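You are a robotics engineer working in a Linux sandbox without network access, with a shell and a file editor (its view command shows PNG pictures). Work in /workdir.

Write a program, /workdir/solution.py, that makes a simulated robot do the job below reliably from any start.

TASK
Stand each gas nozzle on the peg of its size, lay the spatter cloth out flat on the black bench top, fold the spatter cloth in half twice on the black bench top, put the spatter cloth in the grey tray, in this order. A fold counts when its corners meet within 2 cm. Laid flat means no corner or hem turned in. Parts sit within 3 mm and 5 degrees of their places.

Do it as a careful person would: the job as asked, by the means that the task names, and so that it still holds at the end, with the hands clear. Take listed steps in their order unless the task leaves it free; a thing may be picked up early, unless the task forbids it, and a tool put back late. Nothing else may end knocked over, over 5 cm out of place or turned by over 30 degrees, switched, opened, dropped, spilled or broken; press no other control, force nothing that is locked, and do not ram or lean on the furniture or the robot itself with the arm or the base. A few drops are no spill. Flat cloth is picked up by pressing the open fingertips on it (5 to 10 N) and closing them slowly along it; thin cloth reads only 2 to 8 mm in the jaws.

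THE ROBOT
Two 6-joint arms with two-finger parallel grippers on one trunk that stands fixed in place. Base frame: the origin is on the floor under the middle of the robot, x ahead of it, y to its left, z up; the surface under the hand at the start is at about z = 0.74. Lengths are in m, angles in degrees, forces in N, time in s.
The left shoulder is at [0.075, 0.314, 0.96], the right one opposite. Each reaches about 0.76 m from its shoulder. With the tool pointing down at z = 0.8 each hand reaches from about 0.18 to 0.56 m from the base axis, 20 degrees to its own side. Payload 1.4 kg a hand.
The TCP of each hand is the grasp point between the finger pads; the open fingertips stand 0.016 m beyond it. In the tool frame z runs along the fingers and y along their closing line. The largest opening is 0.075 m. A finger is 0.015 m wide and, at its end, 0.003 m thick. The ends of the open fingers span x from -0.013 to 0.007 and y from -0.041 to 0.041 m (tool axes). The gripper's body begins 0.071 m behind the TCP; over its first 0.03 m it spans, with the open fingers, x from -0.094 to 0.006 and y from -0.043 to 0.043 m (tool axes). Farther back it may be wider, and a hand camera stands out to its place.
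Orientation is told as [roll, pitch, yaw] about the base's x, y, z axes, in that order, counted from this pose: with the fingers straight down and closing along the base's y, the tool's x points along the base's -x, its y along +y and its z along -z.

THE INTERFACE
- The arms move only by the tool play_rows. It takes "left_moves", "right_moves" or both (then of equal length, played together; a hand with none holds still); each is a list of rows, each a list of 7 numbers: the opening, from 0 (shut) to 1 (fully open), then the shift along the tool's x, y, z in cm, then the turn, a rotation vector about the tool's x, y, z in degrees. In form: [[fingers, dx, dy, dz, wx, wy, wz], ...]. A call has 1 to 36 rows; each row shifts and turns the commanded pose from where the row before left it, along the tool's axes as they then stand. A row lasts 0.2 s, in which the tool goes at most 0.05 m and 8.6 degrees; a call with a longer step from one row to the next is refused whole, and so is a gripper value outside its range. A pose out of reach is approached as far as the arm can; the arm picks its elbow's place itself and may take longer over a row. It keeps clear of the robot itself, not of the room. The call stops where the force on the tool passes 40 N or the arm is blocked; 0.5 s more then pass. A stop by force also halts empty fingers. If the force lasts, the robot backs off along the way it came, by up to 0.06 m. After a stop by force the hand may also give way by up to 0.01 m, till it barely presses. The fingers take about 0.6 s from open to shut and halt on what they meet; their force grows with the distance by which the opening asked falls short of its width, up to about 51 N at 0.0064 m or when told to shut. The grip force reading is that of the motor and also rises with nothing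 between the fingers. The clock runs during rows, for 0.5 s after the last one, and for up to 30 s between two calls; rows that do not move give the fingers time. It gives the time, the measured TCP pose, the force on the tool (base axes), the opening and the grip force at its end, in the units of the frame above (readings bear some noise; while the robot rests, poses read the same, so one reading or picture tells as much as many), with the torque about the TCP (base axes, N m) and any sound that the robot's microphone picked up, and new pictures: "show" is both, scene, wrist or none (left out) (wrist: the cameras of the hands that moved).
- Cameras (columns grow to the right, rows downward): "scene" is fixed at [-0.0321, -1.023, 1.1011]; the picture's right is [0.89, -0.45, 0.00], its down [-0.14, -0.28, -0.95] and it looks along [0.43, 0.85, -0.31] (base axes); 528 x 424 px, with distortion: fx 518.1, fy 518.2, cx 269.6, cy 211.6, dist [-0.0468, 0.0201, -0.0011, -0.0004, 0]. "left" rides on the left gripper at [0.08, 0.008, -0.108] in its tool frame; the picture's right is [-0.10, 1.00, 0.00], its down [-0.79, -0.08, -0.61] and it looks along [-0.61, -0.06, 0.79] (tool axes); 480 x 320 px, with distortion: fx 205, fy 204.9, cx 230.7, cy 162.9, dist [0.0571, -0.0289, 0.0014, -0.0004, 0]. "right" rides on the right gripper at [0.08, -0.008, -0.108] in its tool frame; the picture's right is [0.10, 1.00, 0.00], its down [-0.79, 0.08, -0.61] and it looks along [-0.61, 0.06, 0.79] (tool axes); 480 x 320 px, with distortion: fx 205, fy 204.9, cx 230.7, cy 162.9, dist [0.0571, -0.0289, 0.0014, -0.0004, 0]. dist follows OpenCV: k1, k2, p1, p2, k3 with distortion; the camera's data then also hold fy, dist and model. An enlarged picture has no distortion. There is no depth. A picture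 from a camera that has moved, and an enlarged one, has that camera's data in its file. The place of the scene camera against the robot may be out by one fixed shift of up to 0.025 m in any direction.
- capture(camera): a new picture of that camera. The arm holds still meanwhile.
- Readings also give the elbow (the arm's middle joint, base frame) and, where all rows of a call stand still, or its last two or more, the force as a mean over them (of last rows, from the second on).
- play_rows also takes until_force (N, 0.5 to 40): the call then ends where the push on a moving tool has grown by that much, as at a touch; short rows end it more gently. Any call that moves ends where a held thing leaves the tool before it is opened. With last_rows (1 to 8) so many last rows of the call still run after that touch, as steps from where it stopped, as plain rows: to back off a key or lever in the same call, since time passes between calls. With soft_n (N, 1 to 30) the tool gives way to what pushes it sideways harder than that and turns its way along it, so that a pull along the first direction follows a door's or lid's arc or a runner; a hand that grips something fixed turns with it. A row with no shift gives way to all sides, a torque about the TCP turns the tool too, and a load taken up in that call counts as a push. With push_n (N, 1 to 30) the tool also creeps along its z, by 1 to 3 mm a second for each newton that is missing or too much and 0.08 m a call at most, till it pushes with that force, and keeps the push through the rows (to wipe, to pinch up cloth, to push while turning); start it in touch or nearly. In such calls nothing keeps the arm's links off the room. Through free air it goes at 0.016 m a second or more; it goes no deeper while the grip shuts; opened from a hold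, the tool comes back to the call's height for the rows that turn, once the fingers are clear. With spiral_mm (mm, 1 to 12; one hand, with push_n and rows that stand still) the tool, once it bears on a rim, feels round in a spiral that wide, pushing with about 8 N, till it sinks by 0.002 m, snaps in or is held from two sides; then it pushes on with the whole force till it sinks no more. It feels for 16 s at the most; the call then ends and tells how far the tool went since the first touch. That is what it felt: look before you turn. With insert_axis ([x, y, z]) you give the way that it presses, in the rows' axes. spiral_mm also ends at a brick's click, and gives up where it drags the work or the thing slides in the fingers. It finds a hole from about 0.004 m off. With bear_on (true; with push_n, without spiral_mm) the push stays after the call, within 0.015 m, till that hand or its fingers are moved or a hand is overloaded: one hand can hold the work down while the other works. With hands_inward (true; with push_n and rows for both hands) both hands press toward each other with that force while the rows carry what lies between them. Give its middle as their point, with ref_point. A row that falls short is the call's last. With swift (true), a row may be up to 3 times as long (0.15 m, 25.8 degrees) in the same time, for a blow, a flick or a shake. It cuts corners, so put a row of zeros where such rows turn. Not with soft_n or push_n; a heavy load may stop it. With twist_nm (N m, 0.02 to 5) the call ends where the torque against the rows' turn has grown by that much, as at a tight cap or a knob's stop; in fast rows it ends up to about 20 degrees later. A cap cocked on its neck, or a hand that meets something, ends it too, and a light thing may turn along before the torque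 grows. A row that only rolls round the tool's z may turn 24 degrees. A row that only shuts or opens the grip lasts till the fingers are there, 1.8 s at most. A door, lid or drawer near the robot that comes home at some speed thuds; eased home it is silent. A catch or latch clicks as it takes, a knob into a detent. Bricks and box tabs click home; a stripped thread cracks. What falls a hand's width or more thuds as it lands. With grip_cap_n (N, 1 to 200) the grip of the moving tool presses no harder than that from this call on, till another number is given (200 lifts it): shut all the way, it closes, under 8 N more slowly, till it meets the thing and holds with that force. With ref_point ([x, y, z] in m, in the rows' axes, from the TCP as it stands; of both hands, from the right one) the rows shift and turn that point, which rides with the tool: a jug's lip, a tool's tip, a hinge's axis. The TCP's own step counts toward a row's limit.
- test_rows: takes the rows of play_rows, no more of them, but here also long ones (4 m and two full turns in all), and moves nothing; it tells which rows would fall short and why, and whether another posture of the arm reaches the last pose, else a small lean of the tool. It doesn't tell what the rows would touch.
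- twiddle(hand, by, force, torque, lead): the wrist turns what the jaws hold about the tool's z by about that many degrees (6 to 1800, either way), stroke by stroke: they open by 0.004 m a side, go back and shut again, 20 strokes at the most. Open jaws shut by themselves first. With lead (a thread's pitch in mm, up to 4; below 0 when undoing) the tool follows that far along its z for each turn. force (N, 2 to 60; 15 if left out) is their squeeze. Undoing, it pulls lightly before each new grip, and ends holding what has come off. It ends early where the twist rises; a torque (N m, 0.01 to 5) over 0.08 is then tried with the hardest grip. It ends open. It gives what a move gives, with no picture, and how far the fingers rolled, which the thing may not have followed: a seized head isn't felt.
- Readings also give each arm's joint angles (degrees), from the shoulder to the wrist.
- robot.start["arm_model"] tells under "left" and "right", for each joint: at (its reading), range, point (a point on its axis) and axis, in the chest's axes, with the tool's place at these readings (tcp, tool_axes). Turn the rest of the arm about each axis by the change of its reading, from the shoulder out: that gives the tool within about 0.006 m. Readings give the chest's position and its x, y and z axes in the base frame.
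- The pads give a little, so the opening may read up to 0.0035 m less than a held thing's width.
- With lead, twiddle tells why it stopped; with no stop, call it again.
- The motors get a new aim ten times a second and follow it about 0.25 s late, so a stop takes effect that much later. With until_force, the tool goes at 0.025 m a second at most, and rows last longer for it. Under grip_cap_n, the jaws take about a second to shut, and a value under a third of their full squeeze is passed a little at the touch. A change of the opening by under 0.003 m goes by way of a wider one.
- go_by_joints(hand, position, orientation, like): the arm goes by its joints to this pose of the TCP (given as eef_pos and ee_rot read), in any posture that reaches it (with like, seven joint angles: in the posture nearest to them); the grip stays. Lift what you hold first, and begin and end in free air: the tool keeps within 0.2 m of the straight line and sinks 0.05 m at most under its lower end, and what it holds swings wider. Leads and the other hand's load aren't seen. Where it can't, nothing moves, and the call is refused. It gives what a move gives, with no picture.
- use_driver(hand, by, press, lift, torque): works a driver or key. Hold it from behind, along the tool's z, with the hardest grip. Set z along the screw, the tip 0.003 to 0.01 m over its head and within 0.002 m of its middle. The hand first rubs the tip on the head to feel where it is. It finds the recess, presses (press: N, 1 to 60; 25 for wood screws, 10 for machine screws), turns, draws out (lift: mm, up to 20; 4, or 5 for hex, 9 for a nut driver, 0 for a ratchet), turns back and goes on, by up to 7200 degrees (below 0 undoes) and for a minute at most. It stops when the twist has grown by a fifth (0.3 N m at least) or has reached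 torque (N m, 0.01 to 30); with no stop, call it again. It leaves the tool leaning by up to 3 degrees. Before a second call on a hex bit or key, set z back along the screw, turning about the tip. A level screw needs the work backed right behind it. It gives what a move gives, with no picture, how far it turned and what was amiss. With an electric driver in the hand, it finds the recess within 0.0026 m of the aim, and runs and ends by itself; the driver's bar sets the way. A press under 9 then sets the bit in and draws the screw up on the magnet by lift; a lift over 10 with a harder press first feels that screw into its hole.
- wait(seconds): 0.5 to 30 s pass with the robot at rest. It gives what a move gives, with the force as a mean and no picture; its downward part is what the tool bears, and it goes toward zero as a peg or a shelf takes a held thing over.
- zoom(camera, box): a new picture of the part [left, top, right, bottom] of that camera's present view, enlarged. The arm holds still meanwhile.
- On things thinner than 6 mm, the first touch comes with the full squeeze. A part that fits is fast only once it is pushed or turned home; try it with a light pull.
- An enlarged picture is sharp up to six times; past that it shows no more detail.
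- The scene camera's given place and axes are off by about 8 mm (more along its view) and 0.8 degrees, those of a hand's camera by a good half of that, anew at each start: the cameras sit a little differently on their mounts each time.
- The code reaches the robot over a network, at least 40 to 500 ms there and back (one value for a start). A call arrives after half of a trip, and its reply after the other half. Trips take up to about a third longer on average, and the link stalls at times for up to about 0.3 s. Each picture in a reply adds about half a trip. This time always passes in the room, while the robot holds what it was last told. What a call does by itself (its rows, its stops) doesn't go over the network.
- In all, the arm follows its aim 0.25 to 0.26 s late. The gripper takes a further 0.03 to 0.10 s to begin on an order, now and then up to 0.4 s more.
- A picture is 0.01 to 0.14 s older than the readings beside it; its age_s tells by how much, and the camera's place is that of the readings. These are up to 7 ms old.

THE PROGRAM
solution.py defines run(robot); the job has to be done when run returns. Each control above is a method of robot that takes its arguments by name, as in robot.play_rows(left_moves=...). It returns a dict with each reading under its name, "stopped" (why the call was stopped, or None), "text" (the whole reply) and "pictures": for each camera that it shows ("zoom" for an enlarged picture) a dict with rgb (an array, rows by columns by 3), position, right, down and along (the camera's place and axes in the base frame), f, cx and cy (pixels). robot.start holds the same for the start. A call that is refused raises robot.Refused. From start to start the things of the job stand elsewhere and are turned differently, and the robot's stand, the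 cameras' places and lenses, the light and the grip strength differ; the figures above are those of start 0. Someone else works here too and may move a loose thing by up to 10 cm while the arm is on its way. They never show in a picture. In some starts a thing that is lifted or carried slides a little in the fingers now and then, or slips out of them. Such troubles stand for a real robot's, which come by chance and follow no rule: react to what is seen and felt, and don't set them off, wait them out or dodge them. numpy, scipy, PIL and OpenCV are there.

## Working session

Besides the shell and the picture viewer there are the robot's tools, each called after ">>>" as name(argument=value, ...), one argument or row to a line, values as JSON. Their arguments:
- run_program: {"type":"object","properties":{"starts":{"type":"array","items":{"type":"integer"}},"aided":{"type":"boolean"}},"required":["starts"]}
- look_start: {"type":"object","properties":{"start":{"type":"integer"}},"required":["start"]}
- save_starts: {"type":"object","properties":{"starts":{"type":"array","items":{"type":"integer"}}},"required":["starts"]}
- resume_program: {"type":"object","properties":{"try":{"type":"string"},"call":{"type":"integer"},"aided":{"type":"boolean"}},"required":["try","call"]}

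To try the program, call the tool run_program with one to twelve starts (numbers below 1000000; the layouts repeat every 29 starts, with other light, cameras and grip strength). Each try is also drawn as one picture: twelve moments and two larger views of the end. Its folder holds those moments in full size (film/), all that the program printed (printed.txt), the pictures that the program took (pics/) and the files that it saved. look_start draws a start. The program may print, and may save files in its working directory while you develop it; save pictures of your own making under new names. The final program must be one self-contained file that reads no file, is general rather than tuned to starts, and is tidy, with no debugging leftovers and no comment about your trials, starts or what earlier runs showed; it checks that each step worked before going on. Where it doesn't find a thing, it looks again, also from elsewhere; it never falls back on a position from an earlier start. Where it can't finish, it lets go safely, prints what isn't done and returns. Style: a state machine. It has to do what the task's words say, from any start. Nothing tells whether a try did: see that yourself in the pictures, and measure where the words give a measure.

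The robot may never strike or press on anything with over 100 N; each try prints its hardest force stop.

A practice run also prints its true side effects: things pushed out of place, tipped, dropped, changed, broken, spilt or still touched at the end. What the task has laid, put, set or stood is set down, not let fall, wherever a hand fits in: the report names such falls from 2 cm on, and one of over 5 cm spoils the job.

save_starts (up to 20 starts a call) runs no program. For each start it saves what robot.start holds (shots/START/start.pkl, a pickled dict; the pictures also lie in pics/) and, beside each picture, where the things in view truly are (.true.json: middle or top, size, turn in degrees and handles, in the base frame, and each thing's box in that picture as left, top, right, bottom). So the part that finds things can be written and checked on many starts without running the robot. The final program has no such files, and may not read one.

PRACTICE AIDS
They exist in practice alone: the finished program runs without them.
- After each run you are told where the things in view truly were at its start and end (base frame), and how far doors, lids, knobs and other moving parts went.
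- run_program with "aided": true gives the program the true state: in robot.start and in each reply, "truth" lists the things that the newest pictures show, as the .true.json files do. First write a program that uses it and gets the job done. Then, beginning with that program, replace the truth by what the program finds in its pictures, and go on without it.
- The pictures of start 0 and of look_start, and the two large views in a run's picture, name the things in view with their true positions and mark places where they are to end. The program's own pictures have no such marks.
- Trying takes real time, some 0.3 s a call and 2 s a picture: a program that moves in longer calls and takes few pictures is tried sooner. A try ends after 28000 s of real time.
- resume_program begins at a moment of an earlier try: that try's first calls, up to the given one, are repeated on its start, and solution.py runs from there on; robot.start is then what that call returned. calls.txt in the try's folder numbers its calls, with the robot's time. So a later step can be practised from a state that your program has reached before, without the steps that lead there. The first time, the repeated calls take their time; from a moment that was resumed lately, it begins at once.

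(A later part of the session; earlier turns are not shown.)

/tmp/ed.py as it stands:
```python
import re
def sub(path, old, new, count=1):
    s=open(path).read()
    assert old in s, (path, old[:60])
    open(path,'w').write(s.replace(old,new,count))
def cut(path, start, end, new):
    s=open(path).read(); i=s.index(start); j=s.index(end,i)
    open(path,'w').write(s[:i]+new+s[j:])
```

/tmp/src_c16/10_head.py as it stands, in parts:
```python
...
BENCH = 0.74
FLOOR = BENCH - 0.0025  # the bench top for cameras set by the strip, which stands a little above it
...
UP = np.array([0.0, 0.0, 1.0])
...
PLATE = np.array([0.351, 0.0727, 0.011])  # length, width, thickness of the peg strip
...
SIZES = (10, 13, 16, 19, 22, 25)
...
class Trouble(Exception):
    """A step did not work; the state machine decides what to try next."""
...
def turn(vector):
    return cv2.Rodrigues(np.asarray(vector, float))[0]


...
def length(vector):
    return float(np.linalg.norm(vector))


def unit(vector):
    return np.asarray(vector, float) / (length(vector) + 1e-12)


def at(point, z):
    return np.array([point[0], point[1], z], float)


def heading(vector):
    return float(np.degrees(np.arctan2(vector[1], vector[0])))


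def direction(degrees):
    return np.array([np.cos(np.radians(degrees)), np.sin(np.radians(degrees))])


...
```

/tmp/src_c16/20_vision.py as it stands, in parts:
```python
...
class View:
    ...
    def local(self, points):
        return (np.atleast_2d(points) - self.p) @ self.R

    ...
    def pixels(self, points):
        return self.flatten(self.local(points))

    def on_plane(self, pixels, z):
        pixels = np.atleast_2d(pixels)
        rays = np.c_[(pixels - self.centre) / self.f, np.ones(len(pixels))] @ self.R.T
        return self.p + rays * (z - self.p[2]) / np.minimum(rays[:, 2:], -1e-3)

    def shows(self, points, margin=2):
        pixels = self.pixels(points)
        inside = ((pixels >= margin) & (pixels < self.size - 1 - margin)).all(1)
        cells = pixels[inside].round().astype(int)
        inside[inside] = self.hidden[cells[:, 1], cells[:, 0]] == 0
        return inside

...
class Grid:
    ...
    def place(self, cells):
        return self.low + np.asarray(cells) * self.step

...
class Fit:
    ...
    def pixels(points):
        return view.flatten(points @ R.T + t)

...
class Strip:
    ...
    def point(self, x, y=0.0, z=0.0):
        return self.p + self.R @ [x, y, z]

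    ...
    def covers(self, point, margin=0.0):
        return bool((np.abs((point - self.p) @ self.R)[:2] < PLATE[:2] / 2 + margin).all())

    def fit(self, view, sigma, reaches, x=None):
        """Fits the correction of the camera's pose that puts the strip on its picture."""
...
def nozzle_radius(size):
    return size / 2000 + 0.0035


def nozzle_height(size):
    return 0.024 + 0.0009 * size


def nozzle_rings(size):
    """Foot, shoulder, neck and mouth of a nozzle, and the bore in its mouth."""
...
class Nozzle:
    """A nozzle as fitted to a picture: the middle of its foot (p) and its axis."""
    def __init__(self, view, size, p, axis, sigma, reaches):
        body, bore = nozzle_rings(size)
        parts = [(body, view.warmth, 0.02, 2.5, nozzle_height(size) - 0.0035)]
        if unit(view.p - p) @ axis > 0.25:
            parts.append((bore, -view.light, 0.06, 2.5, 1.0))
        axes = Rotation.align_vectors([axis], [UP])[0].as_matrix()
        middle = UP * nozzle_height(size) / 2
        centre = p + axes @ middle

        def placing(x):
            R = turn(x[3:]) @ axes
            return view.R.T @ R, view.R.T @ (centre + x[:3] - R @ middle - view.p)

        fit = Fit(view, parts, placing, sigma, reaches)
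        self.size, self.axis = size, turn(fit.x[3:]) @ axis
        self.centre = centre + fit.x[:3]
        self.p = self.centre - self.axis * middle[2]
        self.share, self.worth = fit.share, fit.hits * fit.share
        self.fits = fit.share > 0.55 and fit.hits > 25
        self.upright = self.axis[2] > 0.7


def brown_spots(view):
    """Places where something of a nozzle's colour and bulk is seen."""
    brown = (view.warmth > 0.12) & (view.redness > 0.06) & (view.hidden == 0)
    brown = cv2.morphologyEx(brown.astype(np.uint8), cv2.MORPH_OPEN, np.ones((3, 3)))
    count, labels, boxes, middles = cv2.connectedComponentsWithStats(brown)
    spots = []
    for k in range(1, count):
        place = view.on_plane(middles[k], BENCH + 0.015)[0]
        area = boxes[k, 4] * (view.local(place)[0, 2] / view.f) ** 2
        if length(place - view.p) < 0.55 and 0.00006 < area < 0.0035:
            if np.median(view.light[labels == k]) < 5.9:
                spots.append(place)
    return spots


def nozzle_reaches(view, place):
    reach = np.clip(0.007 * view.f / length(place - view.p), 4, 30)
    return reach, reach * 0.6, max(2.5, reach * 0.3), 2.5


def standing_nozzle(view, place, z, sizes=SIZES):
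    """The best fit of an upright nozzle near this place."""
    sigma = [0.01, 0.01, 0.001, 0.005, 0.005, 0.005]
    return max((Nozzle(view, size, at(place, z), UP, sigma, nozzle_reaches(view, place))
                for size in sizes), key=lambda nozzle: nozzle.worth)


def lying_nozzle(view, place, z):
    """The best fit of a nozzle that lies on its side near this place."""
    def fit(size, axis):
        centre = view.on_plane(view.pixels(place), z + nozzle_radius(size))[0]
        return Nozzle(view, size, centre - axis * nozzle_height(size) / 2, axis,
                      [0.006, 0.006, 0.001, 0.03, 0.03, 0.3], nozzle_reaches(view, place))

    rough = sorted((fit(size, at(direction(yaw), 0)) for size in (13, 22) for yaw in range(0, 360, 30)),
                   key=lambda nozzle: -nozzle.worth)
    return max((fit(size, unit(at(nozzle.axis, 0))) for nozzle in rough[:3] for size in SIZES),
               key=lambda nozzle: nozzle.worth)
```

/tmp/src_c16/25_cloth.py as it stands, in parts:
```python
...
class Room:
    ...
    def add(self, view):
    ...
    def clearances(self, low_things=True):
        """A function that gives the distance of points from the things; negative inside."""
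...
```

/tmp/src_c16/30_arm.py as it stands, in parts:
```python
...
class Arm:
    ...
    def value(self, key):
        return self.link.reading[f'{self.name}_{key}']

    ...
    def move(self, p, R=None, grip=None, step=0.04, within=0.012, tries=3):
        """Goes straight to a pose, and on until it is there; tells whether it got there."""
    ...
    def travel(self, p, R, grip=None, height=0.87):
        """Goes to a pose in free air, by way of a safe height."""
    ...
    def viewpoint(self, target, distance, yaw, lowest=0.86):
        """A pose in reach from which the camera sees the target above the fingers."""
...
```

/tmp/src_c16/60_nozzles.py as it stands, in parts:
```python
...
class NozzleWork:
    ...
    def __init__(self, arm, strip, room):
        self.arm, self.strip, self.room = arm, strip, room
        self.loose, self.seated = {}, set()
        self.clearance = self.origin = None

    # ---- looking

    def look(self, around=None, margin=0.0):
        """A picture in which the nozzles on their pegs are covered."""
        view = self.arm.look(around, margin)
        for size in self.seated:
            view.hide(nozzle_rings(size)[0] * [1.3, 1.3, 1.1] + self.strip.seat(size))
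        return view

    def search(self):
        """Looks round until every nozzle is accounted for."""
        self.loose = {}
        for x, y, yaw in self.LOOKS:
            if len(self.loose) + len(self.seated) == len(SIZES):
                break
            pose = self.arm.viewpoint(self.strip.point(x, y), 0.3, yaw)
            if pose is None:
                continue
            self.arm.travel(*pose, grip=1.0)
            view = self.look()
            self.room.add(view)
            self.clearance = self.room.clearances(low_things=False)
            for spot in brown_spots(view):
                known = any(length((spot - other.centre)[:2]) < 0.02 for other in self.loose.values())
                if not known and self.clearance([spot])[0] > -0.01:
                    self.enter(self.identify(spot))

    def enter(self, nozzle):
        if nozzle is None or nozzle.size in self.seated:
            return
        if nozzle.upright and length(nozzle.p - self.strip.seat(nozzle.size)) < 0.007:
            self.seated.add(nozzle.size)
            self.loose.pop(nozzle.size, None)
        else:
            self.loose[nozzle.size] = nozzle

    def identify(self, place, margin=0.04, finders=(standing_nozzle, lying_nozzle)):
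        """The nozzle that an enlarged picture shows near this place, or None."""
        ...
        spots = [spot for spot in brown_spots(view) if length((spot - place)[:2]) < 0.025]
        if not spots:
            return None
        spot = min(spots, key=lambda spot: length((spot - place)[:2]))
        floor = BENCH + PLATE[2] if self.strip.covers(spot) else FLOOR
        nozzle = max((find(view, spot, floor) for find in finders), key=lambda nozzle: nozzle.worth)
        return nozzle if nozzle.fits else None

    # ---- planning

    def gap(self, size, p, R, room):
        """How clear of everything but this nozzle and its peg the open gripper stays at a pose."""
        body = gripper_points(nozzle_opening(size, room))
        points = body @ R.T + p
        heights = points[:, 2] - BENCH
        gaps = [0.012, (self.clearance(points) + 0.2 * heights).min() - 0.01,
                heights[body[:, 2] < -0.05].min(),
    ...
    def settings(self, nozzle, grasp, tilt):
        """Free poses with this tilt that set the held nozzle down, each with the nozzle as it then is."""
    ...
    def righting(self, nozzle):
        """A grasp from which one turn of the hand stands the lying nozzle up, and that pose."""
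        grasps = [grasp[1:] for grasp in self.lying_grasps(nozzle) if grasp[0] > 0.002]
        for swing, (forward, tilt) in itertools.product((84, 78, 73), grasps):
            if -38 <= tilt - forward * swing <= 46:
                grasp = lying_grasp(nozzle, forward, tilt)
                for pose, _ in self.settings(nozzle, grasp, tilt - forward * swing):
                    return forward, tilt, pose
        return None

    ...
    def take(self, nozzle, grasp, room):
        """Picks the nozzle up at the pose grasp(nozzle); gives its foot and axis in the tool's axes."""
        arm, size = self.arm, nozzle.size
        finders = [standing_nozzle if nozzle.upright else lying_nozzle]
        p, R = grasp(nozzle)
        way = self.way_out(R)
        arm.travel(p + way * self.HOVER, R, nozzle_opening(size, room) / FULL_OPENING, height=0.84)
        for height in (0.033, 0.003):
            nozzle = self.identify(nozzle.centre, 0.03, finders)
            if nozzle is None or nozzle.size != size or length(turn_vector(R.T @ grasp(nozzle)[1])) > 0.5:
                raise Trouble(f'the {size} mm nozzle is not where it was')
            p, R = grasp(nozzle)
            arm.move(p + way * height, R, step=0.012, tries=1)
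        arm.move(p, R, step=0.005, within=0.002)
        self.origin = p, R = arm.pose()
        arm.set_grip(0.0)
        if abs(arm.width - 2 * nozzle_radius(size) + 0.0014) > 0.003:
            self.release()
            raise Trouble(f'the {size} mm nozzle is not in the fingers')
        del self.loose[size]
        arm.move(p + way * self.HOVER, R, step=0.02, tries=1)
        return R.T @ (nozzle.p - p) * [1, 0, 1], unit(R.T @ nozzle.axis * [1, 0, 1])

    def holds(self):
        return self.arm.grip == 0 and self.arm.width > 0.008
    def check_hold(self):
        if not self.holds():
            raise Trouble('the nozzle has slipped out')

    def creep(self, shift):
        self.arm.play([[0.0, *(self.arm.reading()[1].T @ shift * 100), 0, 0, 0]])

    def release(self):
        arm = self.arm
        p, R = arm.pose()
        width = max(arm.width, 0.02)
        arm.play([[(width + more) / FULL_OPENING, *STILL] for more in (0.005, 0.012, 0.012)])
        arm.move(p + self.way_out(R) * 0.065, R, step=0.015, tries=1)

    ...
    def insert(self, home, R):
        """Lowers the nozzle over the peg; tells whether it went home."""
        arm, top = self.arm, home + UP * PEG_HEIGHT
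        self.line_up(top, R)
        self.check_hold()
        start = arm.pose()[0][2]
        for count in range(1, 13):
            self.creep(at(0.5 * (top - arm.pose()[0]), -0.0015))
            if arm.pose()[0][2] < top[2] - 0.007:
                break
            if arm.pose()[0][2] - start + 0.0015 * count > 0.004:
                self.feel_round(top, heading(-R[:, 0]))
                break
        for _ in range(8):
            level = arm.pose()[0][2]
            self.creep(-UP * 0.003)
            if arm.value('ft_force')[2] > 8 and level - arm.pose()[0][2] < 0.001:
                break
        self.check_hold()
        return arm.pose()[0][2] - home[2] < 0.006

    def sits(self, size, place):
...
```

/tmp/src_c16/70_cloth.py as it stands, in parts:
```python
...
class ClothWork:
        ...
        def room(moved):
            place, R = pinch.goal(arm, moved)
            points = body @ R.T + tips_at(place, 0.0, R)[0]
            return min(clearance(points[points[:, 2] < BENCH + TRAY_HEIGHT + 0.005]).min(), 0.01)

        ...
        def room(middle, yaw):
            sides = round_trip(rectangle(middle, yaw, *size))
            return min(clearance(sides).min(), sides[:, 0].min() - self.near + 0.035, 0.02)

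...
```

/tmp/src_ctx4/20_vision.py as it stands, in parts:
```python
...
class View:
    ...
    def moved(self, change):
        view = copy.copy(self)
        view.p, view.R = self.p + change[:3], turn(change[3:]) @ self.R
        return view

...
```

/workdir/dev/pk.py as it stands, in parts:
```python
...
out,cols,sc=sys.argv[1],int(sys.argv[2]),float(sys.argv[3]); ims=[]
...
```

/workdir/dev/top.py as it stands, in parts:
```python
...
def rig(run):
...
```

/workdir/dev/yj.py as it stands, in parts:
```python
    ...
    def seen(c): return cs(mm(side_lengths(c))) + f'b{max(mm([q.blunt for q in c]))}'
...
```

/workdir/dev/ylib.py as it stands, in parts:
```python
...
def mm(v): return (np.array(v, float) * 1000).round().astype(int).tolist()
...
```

```bash
cd /workdir; cat > /tmp/e1.py <<'E'
exec(open('/tmp/ed.py').read())
V='src/20_vision.py'
cut(V,'def brown_spots(view):','def nozzle_reaches','''class Patch:
    """Something of a nozzle's colour in a picture: its convex outline and its place."""

    def __init__(self, view, pixels):
        self.hull = cv2.convexHull(pixels.astype(np.float32))
        self.place = view.on_plane(pixels.mean(0), BENCH + 0.015)[0]
        self.whole = bool(((pixels > 1) & (pixels < view.size - 2)).all())


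def brown_patches(view):
    brown = (view.warmth > 0.12) & (view.redness > 0.06) & (view.hidden == 0)
    brown = cv2.morphologyEx(brown.astype(np.uint8), cv2.MORPH_OPEN, np.ones((3, 3)))
    count, labels = cv2.connectedComponents(brown)
    patches = []
    for part in (labels == k for k in range(1, count)):
        patch = Patch(view, np.argwhere(part)[:, ::-1])
        area = part.sum() * (view.local(patch.place)[0, 2] / view.f) ** 2
        copper = np.median(view.light[part]) < 5.9 and np.median(view.redness[part] / view.warmth[part]) > 0.3
        if copper and length(patch.place - view.p) < 0.55 and 0.00006 < area < 0.0035:
            patches.append(patch)
    return patches


def middle_of_area(hull):
    moments = cv2.moments(hull)
    return np.array([moments['m10'], moments['m01']]) / max(moments['m00'], 1e-6)


''')
s=open(V).read(); s=s[:s.index('def lying_nozzle')]+'''def likeness(view, patch, size, axis, z):
    """How well a nozzle with this axis covers the patch when it rests on the level z, and its foot."""
    body = nozzle_rings(size)[0] @ upright_to(axis).T
    foot = view.on_plane(middle_of_area(patch.hull), z - body[:, 2].min())[0]
    for _ in range(2):
        hull = cv2.convexHull(view.pixels(body + foot).astype(np.float32))
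        shift = middle_of_area(patch.hull) - middle_of_area(hull)
        foot = view.on_plane(view.pixels(foot) + shift, foot[2])[0]
    common = cv2.intersectConvexConvex(hull + shift.astype(np.float32), patch.hull)[0]
    return common / (cv2.contourArea(hull) + cv2.contourArea(patch.hull) - common), foot


def fallen_nozzle(view, patch, z, leaning=False):
    """The best fit of a nozzle that lies on its foot's side or on its cone, or leans on something."""
    options = []
    for size, yaw in itertools.product(SIZES, range(0, 360, 15)):
        cone = (0.52 * nozzle_radius(size) - 0.0006) / (0.61 * nozzle_height(size))
        for slope in (0.0, -cone) + (0.5, 1.3) * leaning:
            axis = unit(at(direction(yaw), slope))
            options.append((*likeness(view, patch, size, axis, z), size, axis))
    options.sort(key=lambda option: -option[0])
    reaches = np.maximum(np.array(nozzle_reaches(view, patch.place)) / 2, 2.5)
    loose = 0.15 if leaning else 0.04
    return max((Nozzle(view, size, foot, axis, [0.004, 0.004, 0.002, loose, loose, 0.15], reaches)
                for _, foot, size, axis in options[:14]), key=lambda nozzle: nozzle.worth)
'''
s=s.replace("Rotation.align_vectors([axis], [UP])[0].as_matrix()","upright_to(axis)")
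open(V,'w').write(s)
sub('src/10_head.py','def heading(vector):','''def upright_to(axis):
    """The shortest turn that takes the upward direction to this axis."""
    return turn(unit(np.cross(UP, axis)) * np.arccos(np.clip(axis[2], -1, 1)))


def heading(vector):''')
E
python /tmp/e1.py; cat > dev/lytest.py <<'E'
import sys,time; __name__='x'; exec(open('/workdir/dev/top.py').read())
NAMES = dict(zip('ten thirteen sixteen nineteen twenty-two twenty-five'.split(),SIZES))
for run in sys.argv[1:]:
    P,view,arms,strip=rig(run); st=[]; seen=set(); col=[]
    for p in P:
        if p['cam']=='left' and p['state']['left_finger_force']<3 and p['truth'] and p['box'] is not None:
            v=view(p)
            for t in p['truth']:
                if 'gas nozzle' in t['name'] and t['foot_top_z'][0]<.75:
                    c=np.array(t['centre']); u=v.pixels(c)[0]; size=NAMES[t['name'].split()[0]]
                    key=(size,tuple((v.p*50).round()),tuple((c*100).round()))
                    if key in seen or not (v.shows(c)[0] and np.all(np.abs(u-v.size/2)<v.size*.35)): continue
                    seen.add(key)
                    sp=[q for q in brown_patches(v) if length((q.place-c)[:2])<.03]
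                    if not sp: print('no spot',p['n'],size); continue
                    q=sp[0]
                    if not q.whole: continue
                    t0=time.time(); a=standing_nozzle(v,q.place,FLOOR); b=fallen_nozzle(v,q,FLOOR,strip.covers(q.place,.02))
                    if t['tilt']>10 or a.size!=size or b.worth>.9*a.worth or not a.fits:
                        print(run[2:],p['n'],size,'tilt',t['tilt'],'| st',a.size,round(a.worth),round(a.share,2),'| ly',b.size,round(b.worth),round(b.share,2),round(np.degrees(np.arccos(b.axis[2]))),round(heading(b.axis)),((b.centre-c)*1000).round(),t.get('yaw'),round(time.time()-t0,1))
                    else: st.append((a.share,b.worth/a.worth))
    print(run,len(st),np.min(st,0).round(2) if st else '',np.max(st,0).round(2) if st else '')
E
for r in 083_start2 083_start4 083_start7 083_start12 083_start26 042_start1 042_start6 036_start2 037_start20; do (timeout 200 python dev/lytest.py $r > /tmp/ly_$r.txt 2>&1 &) ; done; sleep 45; for f in /tmp/ly_0*.txt; do tail -n 9 $f; done; nproc
```

```text
  File "<string>", line 3, in <module>
  File "/workdir/src/60_nozzles.py", line 24, in <module>
    class NozzleWork:
    ...<338 lines>...
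                raise Trouble('no nozzle can be taken')
  File "/workdir/src/60_nozzles.py", line 75, in NozzleWork
    def identify(self, place, margin=0.04, finders=(standing_nozzle, lying_nozzle)):
                                                                     ^^^^^^^^^^^^
NameError: name 'lying_nozzle' is not defined. Did you mean: 'standing_nozzle'?
  File "<string>", line 3, in <module>
  File "/workdir/src/60_nozzles.py", line 24, in <module>
    class NozzleWork:
    ...<338 lines>...
                raise Trouble('no nozzle can be taken')
  File "/workdir/src/60_nozzles.py", line 75, in NozzleWork
    def identify(self, place, margin=0.04, finders=(standing_nozzle, lying_nozzle)):
                                                                     ^^^^^^^^^^^^
NameError: name 'lying_nozzle' is not defined. Did you mean: 'standing_nozzle'?
  File "<string>", line 3, in <module>
  File "/workdir/src/60_nozzles.py", line 24, in <module>
    class NozzleWork:
    ...<338 lines>...
                raise Trouble('no nozzle can be taken')
  File "/workdir/src/60_nozzles.py", line 75, in NozzleWork
    def identify(self, place, margin=0.04, finders=(standing_nozzle, lying_nozzle)):
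                                                                     ^^^^^^^^^^^^
NameError: name 'lying_nozzle' is not defined. Did you mean: 'standing_nozzle'?
042_start20 24 [0.64 0.08] [1.   0.59]
042_start26 22 [0.74 0.06] [1.   0.56]
  File "<string>", line 3, in <module>
  File "/workdir/src/60_nozzles.py", line 24, in <module>
    class NozzleWork:
    ...<338 lines>...
                raise Trouble('no nozzle can be taken')
  File "/workdir/src/60_nozzles.py", line 75, in NozzleWork
    def identify(self, place, margin=0.04, finders=(standing_nozzle, lying_nozzle)):
                                                                     ^^^^^^^^^^^^
NameError: name 'lying_nozzle' is not defined. Did you mean: 'standing_nozzle'?
  File "<string>", line 3, in <module>
  File "/workdir/src/60_nozzles.py", line 24, in <module>
    class NozzleWork:
    ...<338 lines>...
                raise Trouble('no nozzle can be taken')
  File "/workdir/src/60_nozzles.py", line 75, in NozzleWork
    def identify(self, place, margin=0.04, finders=(standing_nozzle, lying_nozzle)):
                                                                     ^^^^^^^^^^^^
NameError: name 'lying_nozzle' is not defined. Did you mean: 'standing_nozzle'?
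  File "<string>", line 3, in <module>
  File "/workdir/src/60_nozzles.py", line 24, in <module>
    class NozzleWork:
    ...<338 lines>...
                raise Trouble('no nozzle can be taken')
  File "/workdir/src/60_nozzles.py", line 75, in NozzleWork
    def identify(self, place, margin=0.04, finders=(standing_nozzle, lying_nozzle)):
                                                                     ^^^^^^^^^^^^
NameError: name 'lying_nozzle' is not defined. Did you mean: 'standing_nozzle'?
  File "<string>", line 3, in <module>
  File "/workdir/src/60_nozzles.py", line 24, in <module>
    class NozzleWork:
    ...<338 lines>...
                raise Trouble('no nozzle can be taken')
  File "/workdir/src/60_nozzles.py", line 75, in NozzleWork
    def identify(self, place, margin=0.04, finders=(standing_nozzle, lying_nozzle)):
                                                                     ^^^^^^^^^^^^
NameError: name 'lying_nozzle' is not defined. Did you mean: 'standing_nozzle'?
  File "<string>", line 3, in <module>
  File "/workdir/src/60_nozzles.py", line 24, in <module>
    class NozzleWork:
    ...<338 lines>...
                raise Trouble('no nozzle can be taken')
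  File "/workdir/src/60_nozzles.py", line 75, in NozzleWork
    def identify(self, place, margin=0.04, finders=(standing_nozzle, lying_nozzle)):
                                                                     ^^^^^^^^^^^^
NameError: name 'lying_nozzle' is not defined. Did you mean: 'standing_nozzle'?
  File "<string>", line 3, in <module>
  File "/workdir/src/60_nozzles.py", line 24, in <module>
    class NozzleWork:
    ...<338 lines>...
                raise Trouble('no nozzle can be taken')
  File "/workdir/src/60_nozzles.py", line 75, in NozzleWork
    def identify(self, place, margin=0.04, finders=(standing_nozzle, lying_nozzle)):
                                                                     ^^^^^^^^^^^^
NameError: name 'lying_nozzle' is not defined. Did you mean: 'standing_nozzle'?
2
```

```bash
cd /workdir; rm /tmp/ly_0*.txt; cat > /tmp/e2.py <<'E'
exec(open('/tmp/ed.py').read())
N='src/60_nozzles.py'
sub(N,"""        self.clearance = self.origin = None
""","""        self.clearance = self.origin = None
        self.looks = itertools.cycle(self.LOOKS)
""")
cut(N,"    def search(self):","    def enter(self",'''    def search(self):
        """Looks round until every nozzle is accounted for."""
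        for _ in self.LOOKS:
            if len(self.loose) + len(self.seated) == len(SIZES):
                break
            x, y, yaw = next(self.looks)
            pose = self.arm.viewpoint(self.strip.point(x, y), 0.3, yaw)
            if pose is None:
                continue
            self.arm.travel(*pose, grip=1.0)
            view = self.look()
            self.room.add(view)
            self.clearance = self.room.clearances(low_things=False)
            for place in (patch.place for patch in brown_patches(view)):
                known = any(length((place - other.centre)[:2]) < 0.02 for other in self.loose.values())
                if not known and self.clearance([place])[0] > -0.01:
                    self.enter(self.identify(place))
        self.looks = itertools.cycle(self.LOOKS) if self.loose else self.looks

''')
cut(N,"    def identify(self","    # ---- planning",'''    def identify(self, place, margin=0.04, upright=False):
        """The nozzle that an enlarged picture shows near this place, or None."""
        for margin, within in ((margin, 0.025), (0.07, 0.045), (margin + 0.01, 0.025)):
            view = self.look([at(place, BENCH + 0.02)], margin)
            patch = min(brown_patches(view), key=lambda patch: length((patch.place - place)[:2]), default=None)
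            if patch is None or length((patch.place - place)[:2]) > within:
                continue
            place = patch.place
            if patch.whole and margin < 0.07:
                floor = BENCH + PLATE[2] if self.strip.covers(place) else FLOOR
                nozzle = standing_nozzle(view, place, floor)
                if not (upright and nozzle.share > 0.7):
                    fallen = fallen_nozzle(view, patch, floor, self.strip.covers(place, 0.02))
                    nozzle = fallen if fallen.worth > 1.15 * nozzle.worth else nozzle
                if nozzle.fits:
                    return nozzle
        return None

''')
sub(N,"""        finders = [standing_nozzle if nozzle.upright else lying_nozzle]
""","")
cut(N,"            nozzle = self.identify(nozzle.centre, 0.03, finders)","            p, R = grasp(nozzle)\n            arm.move(p + way * height",'''            seen = self.identify(nozzle.centre, 0.034, nozzle.upright)
            if seen is None or seen.size != size or seen.axis @ nozzle.axis < 0.88:
                del self.loose[size]
                self.enter(seen)
                raise Trouble(f'the {size} mm nozzle is not as it was seen before')
            nozzle = seen
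''')
sub(N,"""        if abs(arm.width - 2 * nozzle_radius(size) + 0.0014) > 0.003:
            self.release()
            raise Trouble(f'the {size} mm nozzle is not in the fingers')
        del self.loose[size]
""","""        del self.loose[size]
        if abs(arm.width - 2 * nozzle_radius(size) + 0.0014) > (0.003 if nozzle.upright else 0.0045):
            self.release()
            raise Trouble(f'the {size} mm nozzle is not in the fingers')
""")
sub(N,"""        for _ in range(8):
            level = arm.pose()[0][2]
            self.creep(-UP * 0.003)
            if arm.value('ft_force')[2] > 8 and level - arm.pose()[0][2] < 0.001:
                break
        self.check_hold()
        return arm.pose()[0][2] - home[2] < 0.006
""","""        for _ in range(10):
            level = arm.pose()[0][2]
            self.creep(-UP * (0.003 if level - home[2] > 0.004 else 0.002))
            if arm.value('ft_force')[2] > 7 and level - arm.pose()[0][2] < 0.001:
                break
        self.check_hold()
        level = arm.pose()[0][2]
        self.creep(UP * 0.003)
        return level - home[2] < 0.006
""")
sub(N,"""                for pose, _ in self.settings(nozzle, grasp, tilt - forward * swing):
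                    return forward, tilt, pose
""","""                for pose, moved in self.settings(nozzle, grasp, tilt - forward * swing):
                    if moved.axis[2] > 0.88:
                        return forward, tilt, pose
""")
sub(N,"""        for swing, (forward, tilt) in itertools.product((84, 78, 73), grasps):
            if -38 <= tilt - forward * swing <= 46:
""","""        needed = np.degrees(np.arccos(nozzle.axis[2]))
        for swing, (forward, tilt) in itertools.product(needed - np.arange(5, 28, 3), grasps):
            if -38 <= tilt - forward * swing <= 47:
""")
sub(N,"""                for pose, moved in self.settings(nozzle, grasp, tilt - forward * swing):
                    if moved.axis[2] > 0.88:
                        return forward, tilt, pose
""","""                for pose, _ in self.settings(nozzle, grasp, tilt - forward * swing):
                    return forward, tilt, pose
""")
E
python /tmp/e2.py; for r in "083_start2 083_start4 083_start12 042_start1" "083_start7 083_start26 042_start6 036_start2"; do (timeout 100 python dev/lytest.py $r > "/tmp/ly_${r:0:10}.txt" 2>&1 &) ; done; sleep 60; cat /tmp/ly_0*.txt | cut -c1-150 | tail -n 70
```

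```text
3_start2 34 10 tilt 0 | st 10 83 0.91 | ly 10 79 0.96 102 15 [  7.  -0. -11.] -51.0 0.2
3_start2 90 10 tilt 0 | st 10 78 0.88 | ly 10 81 0.97 101 16 [  7.   1. -10.] -51.0 0.2
3_start2 91 19 tilt 0 | st 16 9 0.27 | ly 10 7 0.32 101 4 [ 31.  -5. -16.] 112.0 0.2
3_start2 91 22 tilt 106 | st 16 10 0.28 | ly 25 10 0.27 90 -14 [ 13. -10.   1.] -59.0 0.2
no spot 99 22
3_start2 102 19 tilt 0 | st 25 4 0.14 | ly 25 8 0.22 89 0 [-21.   1.  -8.] 112.0 0.2
3_start2 102 22 tilt 106 | st 25 4 0.14 | ly 25 8 0.22 89 0 [ 16. -10.   0.] -59.0 0.2
3_start2 120 22 tilt 106 | st 19 12 0.31 | ly 22 92 0.88 107 27 [-2. -1. -5.] -59.0 0.2
3_start2 441 22 tilt 106 | st 25 3 0.14 | ly 22 81 0.81 106 37 [ 1. -3. -5.] -60.0 0.2
083_start2 25 [0.58 0.06] [1.   0.84]
no spot 35 13
3_start4 35 25 tilt 0 | st 25 46 0.57 | ly 25 58 0.73 89 -3 [-14.  10. -11.] -94.0 0.2
3_start4 52 22 tilt 0 | st 16 7 0.19 | ly 10 8 0.25 90 -16 [  3.  10. -17.] 5.0 0.2
3_start4 109 10 tilt 0 | st 19 191 0.9 | ly 19 64 0.58 107 -24 [19. -9. -8.] 25.0 0.2
3_start4 111 10 tilt 0 | st 19 143 0.77 | ly 19 61 0.57 105 -23 [18. -9. -7.] 25.0 0.2
no spot 220 10
083_start4 18 [0.69 0.07] [0.98 0.74]
3_start12 32 22 tilt 0 | st 22 74 0.75 | ly 22 68 0.81 89 -11 [  6.  -9. -11.] -105.0 0.2
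3_start12 33 25 tilt 0 | st 25 65 0.68 | ly 25 62 0.78 88 2 [  6.  -8. -10.] -75.0 0.2
083_start12 29 [0.66 0.04] [1.   0.87]
2_start1 8 13 tilt 0 | st 13 46 1.0 | ly 13 45 1.0 101 -24 [  9. -11. -11.] -84.0 0.2
2_start1 11 22 tilt 0 | st 22 56 0.65 | ly 22 65 0.82 89 -14 [ 12. -11. -11.] 152.0 0.2
2_start1 338 10 tilt 90 | st 13 6 0.23 | ly 10 96 1.0 90 -45 [ 3. -6. -4.] 46.0 0.2
2_start1 344 10 tilt 90 | st 25 6 0.17 | ly 10 116 0.96 91 -45 [ 5. -7. -4.] 46.0 0.2
2_start1 347 10 tilt 90 | st 13 7 0.22 | ly 10 112 0.98 89 -45 [ 4. -9. -2.] 46.0 0.2
042_start1 16 [0.71 0.18] [0.98 0.78]
3_start7 33 19 tilt 0 | st 19 68 0.77 | ly 19 75 0.93 89 -12 [  7.   2. -11.] -95.0 0.2
3_start7 210 16 tilt 105 | st 10 5 0.21 | ly 16 152 0.99 102 -163 [ 0.  1. -4.] -62.0 0.2
3_start7 215 16 tilt 105 | st 10 10 0.27 | ly 16 165 0.97 103 -162 [-3.  1. -5.] -62.0 0.2
3_start7 301 16 tilt 105 | st 16 8 0.2 | ly 16 176 0.97 105 -164 [-3. -1. -3.] -62.0 0.2
3_start7 308 16 tilt 105 | st 13 5 0.17 | ly 16 165 0.97 103 -163 [-3.  1. -5.] -62.0 0.2
3_start7 310 16 tilt 105 | st 16 7 0.19 | ly 16 174 0.97 105 -164 [-3. -0. -3.] -62.0 0.2
3_start7 322 16 tilt 105 | st 13 10 0.29 | ly 16 120 0.97 103 -163 [-1.  1. -5.] -62.0 0.2
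no spot 332 16
3_start7 369 16 tilt 105 | st 10 8 0.29 | ly 16 124 0.98 103 -163 [-0.  1. -5.] -62.0 0.2
3_start7 425 16 tilt 105 | st 19 9 0.33 | ly 13 14 0.51 102 102 [ 7. 13. -3.] -62.0 0.2
083_start7 17 [0.66 0.12] [0.98 0.74]
083_start26 25 [0.71 0.02] [0.98 0.78]
2_start6 137 19 tilt 105 | st 13 9 0.25 | ly 19 153 0.94 105 126 [ 5. -0. -5.] -129.0 0.2
042_start6 22 [0.7  0.04] [1.  0.8]
no spot 108 19
6_start2 111 19 tilt 105 | st 16 7 0.22 | ly 19 123 0.9 105 90 [ 0. -2. -5.] -44.0 0.2
no spot 114 19
no spot 117 19
no spot 201 19
no spot 245 19
036_start2 20 [0.56 0.06] [0.98 0.86]
```

```bash
cd /workdir; sed -i 's/fallen.worth > 1.15 \* nozzle.worth/fallen.worth > 1.5 * nozzle.worth/' src/60_nozzles.py; cat > /tmp/t2.py <<'E'
import sys; sys.argv=['x']; __name__='t'
exec(open('/workdir/dev/top.py').read())
for run,ns in (('036_start2',(108,114,201)),('083_start7',(332,425)),('083_start2',(91,99,102)),('083_start4',(52,220)),('083_start26',None)):
    P,view,arms,strip=rig(run)
    for p in P:
        if p['cam']=='left' and (p['n'] in ns if ns else p['box'] is None and p['n']>20):
            v=view(p); brown = (v.warmth > 0.12) & (v.redness > 0.06) & (v.hidden == 0)
            brown = cv2.morphologyEx(brown.astype(np.uint8), cv2.MORPH_OPEN, np.ones((3, 3))); c,l=cv2.connectedComponents(brown); out=[]
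            for k in range(1,c):
                part=l==k; q=Patch(v,np.argwhere(part)[:,::-1]); area=part.sum()*(v.local(q.place)[0,2]/v.f)**2
                if area>.00006 and (ns or q.place[1]>.68 and length(q.place-v.p)<.55): out.append((mm(q.place[:2]),round(area*1e4,1),round(float(np.median(v.light[part])),2),round(float(np.median(v.redness[part]/v.warmth[part])),2)))
            if out: print(run,p['n'],str(out).replace('np.float64',''))
E
grep -q "def mm" dev/lib.py || echo "def mm(v): return (np.array(v, float) * 1000).round().astype(int).tolist()" >> dev/lib.py; python /tmp/t2.py | cut -c1-220; python dev/pk.py a 4 0.7 '036_start2=#108,114,201' '083_start7=#332,425' '083_start2=#91,99,102' '083_start4=#52,220' >/dev/null
```

```text
036_start2 108 [([425, 459], (1.6), 5.16, 0.69), ([477, 440], (8.9), 5.95, 0.61)]
036_start2 114 [([481, 440], (9.7), 5.93, 0.61)]
036_start2 201 [([481, 441], (9.7), 5.94, 0.61)]
083_start7 332 [([271, 461], (8.5), 5.94, 0.56)]
083_start7 425 [([280, 456], (4.5), 5.68, 0.59)]
083_start2 91 [([421, 459], (2.6), 5.15, 0.64), ([462, 390], (16.9), 5.44, 0.65), ([516, 382], (0.7), 4.02, 0.84)]
083_start2 99 [([454, 394], (11.3), 5.93, 0.61), ([491, 388], (5.1), 5.06, 0.69), ([500, 373], (0.7), 4.24, 0.76)]
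083_start2 102 [([465, 389], (21.4), 5.4, 0.65), ([522, 375], (0.8), 3.86, 0.87)]
083_start4 52 [([421, 564], (6.3), 5.08, 0.61), ([446, 562], (1.2), 4.05, 0.75)]
083_start4 220 [([342, 506], (2.6), 5.02, 0.59)]
083_start26 88 [([452, 754], (3.6), 5.8, 0.22)]
083_start26 151 [([397, 729], (1.5), 4.97, 0.2), ([452, 754], (2.8), 5.56, 0.23)]
083_start26 248 [([452, 751], (2.2), 5.75, 0.2)]
083_start26 378 [([449, 752], (4.0), 5.56, 0.21)]
083_start26 385 [([449, 749], (2.6), 5.72, 0.2)]
083_start26 391 [([450, 752], (4.0), 5.71, 0.21)]
```

View /workdir/view/a.png

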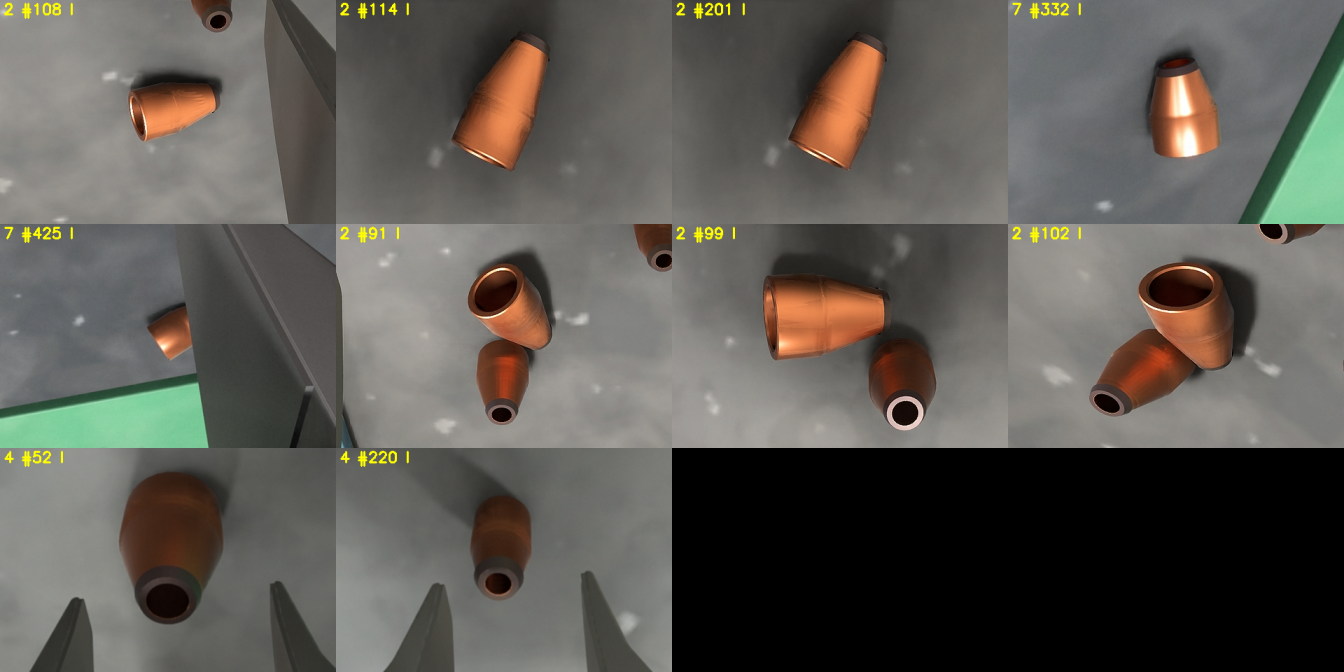

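```bash
cd /workdir; cat > /tmp/e3.py <<'E'
exec(open('/tmp/ed.py').read())
V='src/20_vision.py'; N='src/60_nozzles.py'
sub(V,"np.median(view.light[part]) < 5.9 and np.median(view.redness[part] / view.warmth[part]) > 0.3","np.median(view.light[part]) < 6.15 and np.median(view.redness[part] / view.warmth[part]) > 0.4")
sub(N,"""                nozzle = standing_nozzle(view, place, floor)
""","""                starts = place, likeness(view, patch, 19, UP, floor)[1]
                nozzle = max((standing_nozzle(view, start, floor) for start in starts), key=lambda fit: fit.worth)
""")
E
python /tmp/e3.py; cat > /tmp/t2.py <<'E'
import sys; sys.argv=['x']; __name__='t'
exec(open('/workdir/dev/top.py').read())
for run,ns in (('083_start4',(52,220)),('083_start19',None),('083_start20',None)):
    P,view,arms,strip=rig(run)
    for p in P:
        if p['cam']=='left' and p['box'] is not None and p['state']['left_finger_force']<3 and (p['n'] in ns if ns else True):
            v=view(p); mid=v.on_plane(v.size/2,.76)[0]
            q=min(brown_patches(v),key=lambda q:length(q.place-mid),default=None)
            if q is None: print(run,p['n'],'none'); continue
            f=likeness(v,q,19,UP,FLOOR)[1]; a=standing_nozzle(v,q.place,FLOOR); b=standing_nozzle(v,f,FLOOR)
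            t=min((t for t in p['truth'] if 'gas nozzle' in t['name']),key=lambda t:length(t['centre']-q.place))
            if ns or not a.fits or length(q.place-mid)>.02: print(run,p['n'],t['name'][:11],t['tilt'],'mid',mm(q.place-mid)[:2],q.whole,'err',mm(q.place-t['centre'])[:2],mm(f-t['centre'])[:2],a.size,round(a.share,2),b.size,round(b.share,2))
E
python /tmp/t2.py | cut -c1-220; grep -h "not where" runs/083_start19/printed.txt runs/083_start20/printed.txt
```

```text
083_start4 52 twenty-two  0 mid [-8, 1] True err [-28, 12] [-26, 12] 22 0.79 22 0.79
083_start4 220 ten millime 0 mid [-3, 5] True err [-26, 14] [-26, 13] 10 0.76 10 0.76
083_start19 32 none
083_start19 80 twenty-five 0 mid [-3, 3] True err [-10, 6] [-7, 5] 25 0.44 25 0.44
083_start19 82 none
083_start19 87 ten millime 0 mid [9, 70] False err [1, 329] [1, 329] 13 0.1 13 0.13
083_start19 135 nineteen mi 0 mid [-6, -3] True err [-29, 7] [-26, 8] 19 0.4 19 0.89
083_start19 139 ten millime 0 mid [3, 69] False err [1, 327] [1, 326] 22 0.12 22 0.12
083_start19 215 thirteen mi 0 mid [28, 5] False err [4, 16] [6, 16] 16 0.59 16 0.59
083_start19 218 ten millime 0 mid [43, 84] False err [-70, 292] [-71, 291] 25 0.09 19 0.1
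083_start19 219 sixteen mil 0 mid [27, 2] True err [-40, 3] [-39, 1] 16 0.64 16 0.63
083_start19 220 none
083_start19 221 none
083_start19 222 ten millime 0 mid [59, 27] False err [-37, 7] [-36, 7] 22 0.12 16 0.15
083_start19 223 sixteen mil 0 mid [-9, -21] True err [-1, -12] [0, -13] 10 0.3 10 0.17
083_start19 224 ten millime 0 mid [-45, 65] True err [-29, 8] [-27, 9] 10 0.97 10 0.97
083_start19 225 thirteen mi 0 mid [-5, -31] True err [-29, 12] [-27, 12] 13 1.0 13 1.0
083_start19 287 ten millime 0 mid [-1, 1] True err [-23, 3] [-21, 3] 13 0.54 13 0.55
083_start19 289 thirteen mi 0 mid [35, 8] False err [16, 20] [17, 20] 16 0.99 16 1.0
083_start19 292 ten millime 0 mid [1, -2] True err [-34, 2] [-34, 1] 13 0.18 10 0.7
083_start19 293 sixteen mil 0 mid [24, 2] True err [-17, 7] [-16, 5] 16 0.7 16 0.72
083_start19 294 thirteen mi 0 mid [37, 85] False err [-138, 374] [-138, 373] 16 0.13 19 0.14
083_start19 295 sixteen mil 0 mid [-9, -19] True err [-1, -12] [0, -13] 10 0.27 10 0.19
083_start19 296 thirteen mi 0 mid [45, 10] True err [-28, 12] [-26, 12] 13 1.0 13 1.0
083_start19 297 thirteen mi 0 mid [-67, -68] True err [-28, 12] [-27, 12] 13 1.0 13 1.0
083_start19 298 thirteen mi 0 mid [-73, -49] True err [-28, 12] [-27, 12] 13 1.0 13 1.0
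083_start19 303 thirteen mi 0 mid [25, 4] True err [-1, 12] [1, 12] 13 0.54 13 0.54
083_start19 305 thirteen mi 0 mid [61, 9] False err [73, 21] [73, 21] 10 0.17 22 0.18
083_start19 310 none
083_start19 311 none
083_start19 312 ten millime 0 mid [31, 11] False err [18, -8] [19, -10] 13 0.6 13 0.61
083_start19 313 none
083_start19 314 none
083_start19 315 ten millime 0 mid [20, 8] True err [52, -1] [53, -3] 16 0.51 16 0.5
083_start19 316 sixteen mil 0 mid [5, -10] True err [-29, -17] [-28, -18] 16 0.13 16 0.13
083_start19 317 none
083_start19 318 sixteen mil 0 mid [-14, -6] True err [0, -13] [1, -13] 10 0.17 10 0.17
083_start19 319 thirteen mi 0 mid [83, 14] False err [-33, 11] [-33, 11] 13 1.0 13 1.0
083_start19 320 thirteen mi 0 mid [80, 29] False err [-28, 11] [-27, 11] 13 1.0 13 1.0
083_start19 321 thirteen mi 0 mid [75, 48] True err [-27, 11] [-26, 11] 13 1.0 13 1.0
083_start19 322 thirteen mi 0 mid [65, 66] True err [-27, 11] [-26, 11] 13 1.0 13 1.0
083_start19 327 thirteen mi 0 mid [36, 8] False err [11, 15] [12, 15] 13 0.45 16 0.47
083_start19 330 ten millime 0 mid [-17, 5] True err [-67, -9] [-66, -10] 10 0.19 10 0.36
083_start19 331 thirteen mi 0 mid [18, 67] False err [-235, 318] [-235, 317] 16 0.09 10 0.09
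083_start19 332 sixteen mil 0 mid [36, 2] False err [-31, 4] [-29, 2] 16 0.79 16 0.79
083_start19 333 thirteen mi 0 mid [63, 97] False err [-148, 365] [-148, 364] 10 0.0 10 0.0
083_start19 334 nineteen mi 0 mid [22, -8] True err [-20, 2] [-19, 2] 22 1.0 22 1.0
083_start19 335 thirteen mi 0 mid [85, 20] False err [-39, 12] [-38, 12] 13 0.2 13 0.2
083_start19 336 thirteen mi 0 mid [-4, -31] True err [-28, 12] [-26, 12] 13 1.0 13 1.0
083_start19 338 thirteen mi 0 mid [-32, 28] True err [-28, 12] [-26, 12] 13 1.0 13 1.0
083_start19 339 thirteen mi 0 mid [-44, 50] True err [-28, 12] [-26, 12] 13 1.0 13 1.0
083_start20 34 none
083_start20 35 twenty-two  0 mid [4, 5] True err [127, -12] [128, -12] 19 0.28 19 0.3
083_start20 36 twenty-two  0 mid [5, 3] True err [141, -35] [142, -35] 10 0.29 13 0.26
083_start20 37 twenty-two  0 mid [2, 4] True err [157, -59] [157, -59] 13 0.2 13 0.19
083_start20 38 twenty-two  0 mid [4, 3] True err [165, -85] [165, -85] 10 0.19 10 0.19
083_start20 80 twenty-five 0 mid [1, -1] True err [0, -9] [0, -10] 25 0.42 25 0.43
083_start20 88 none
083_start20 97 twenty-two  0 mid [-7, 2] True err [-7, -2] [-5, -2] 22 0.39 22 0.83
083_start20 104 none
083_start20 107 twenty-five 0 mid [32, 10] True err [111, 11] [112, 11] 10 0.11 13 0.1
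083_start20 110 twenty-two  0 mid [-7, 2] True err [-8, -2] [-5, -2] 22 0.32 22 0.83
083_start20 117 none
083_start20 118 none
083_start20 195 nineteen mi 0 mid [-4, 0] True err [3, -5] [5, -5] 22 0.5 22 0.5
083_start20 229 sixteen mil 0 mid [-1, -3] True err [-1, -2] [-1, -1] 19 0.45 19 0.45
083_start20 262 thirteen mi 0 mid [1, 0] True err [-2, -9] [-3, -10] 13 0.45 13 0.43
083_start20 307 ten millime 0 mid [2, 0] True err [0, -6] [1, -8] 10 0.53 10 0.53
move_nozzle: the 22 mm nozzle is not where it was
move_nozzle: the 19 mm nozzle is not where it was
move_nozzle: the 13 mm nozzle is not where it was
move_nozzle: the 13 mm nozzle is not where it was
move_nozzle: the 13 mm nozzle is not where it was
move_nozzle: the 13 mm nozzle is not where it was
move_nozzle: the 22 mm nozzle is not where it was
move_nozzle: the 22 mm nozzle is not where it was
```

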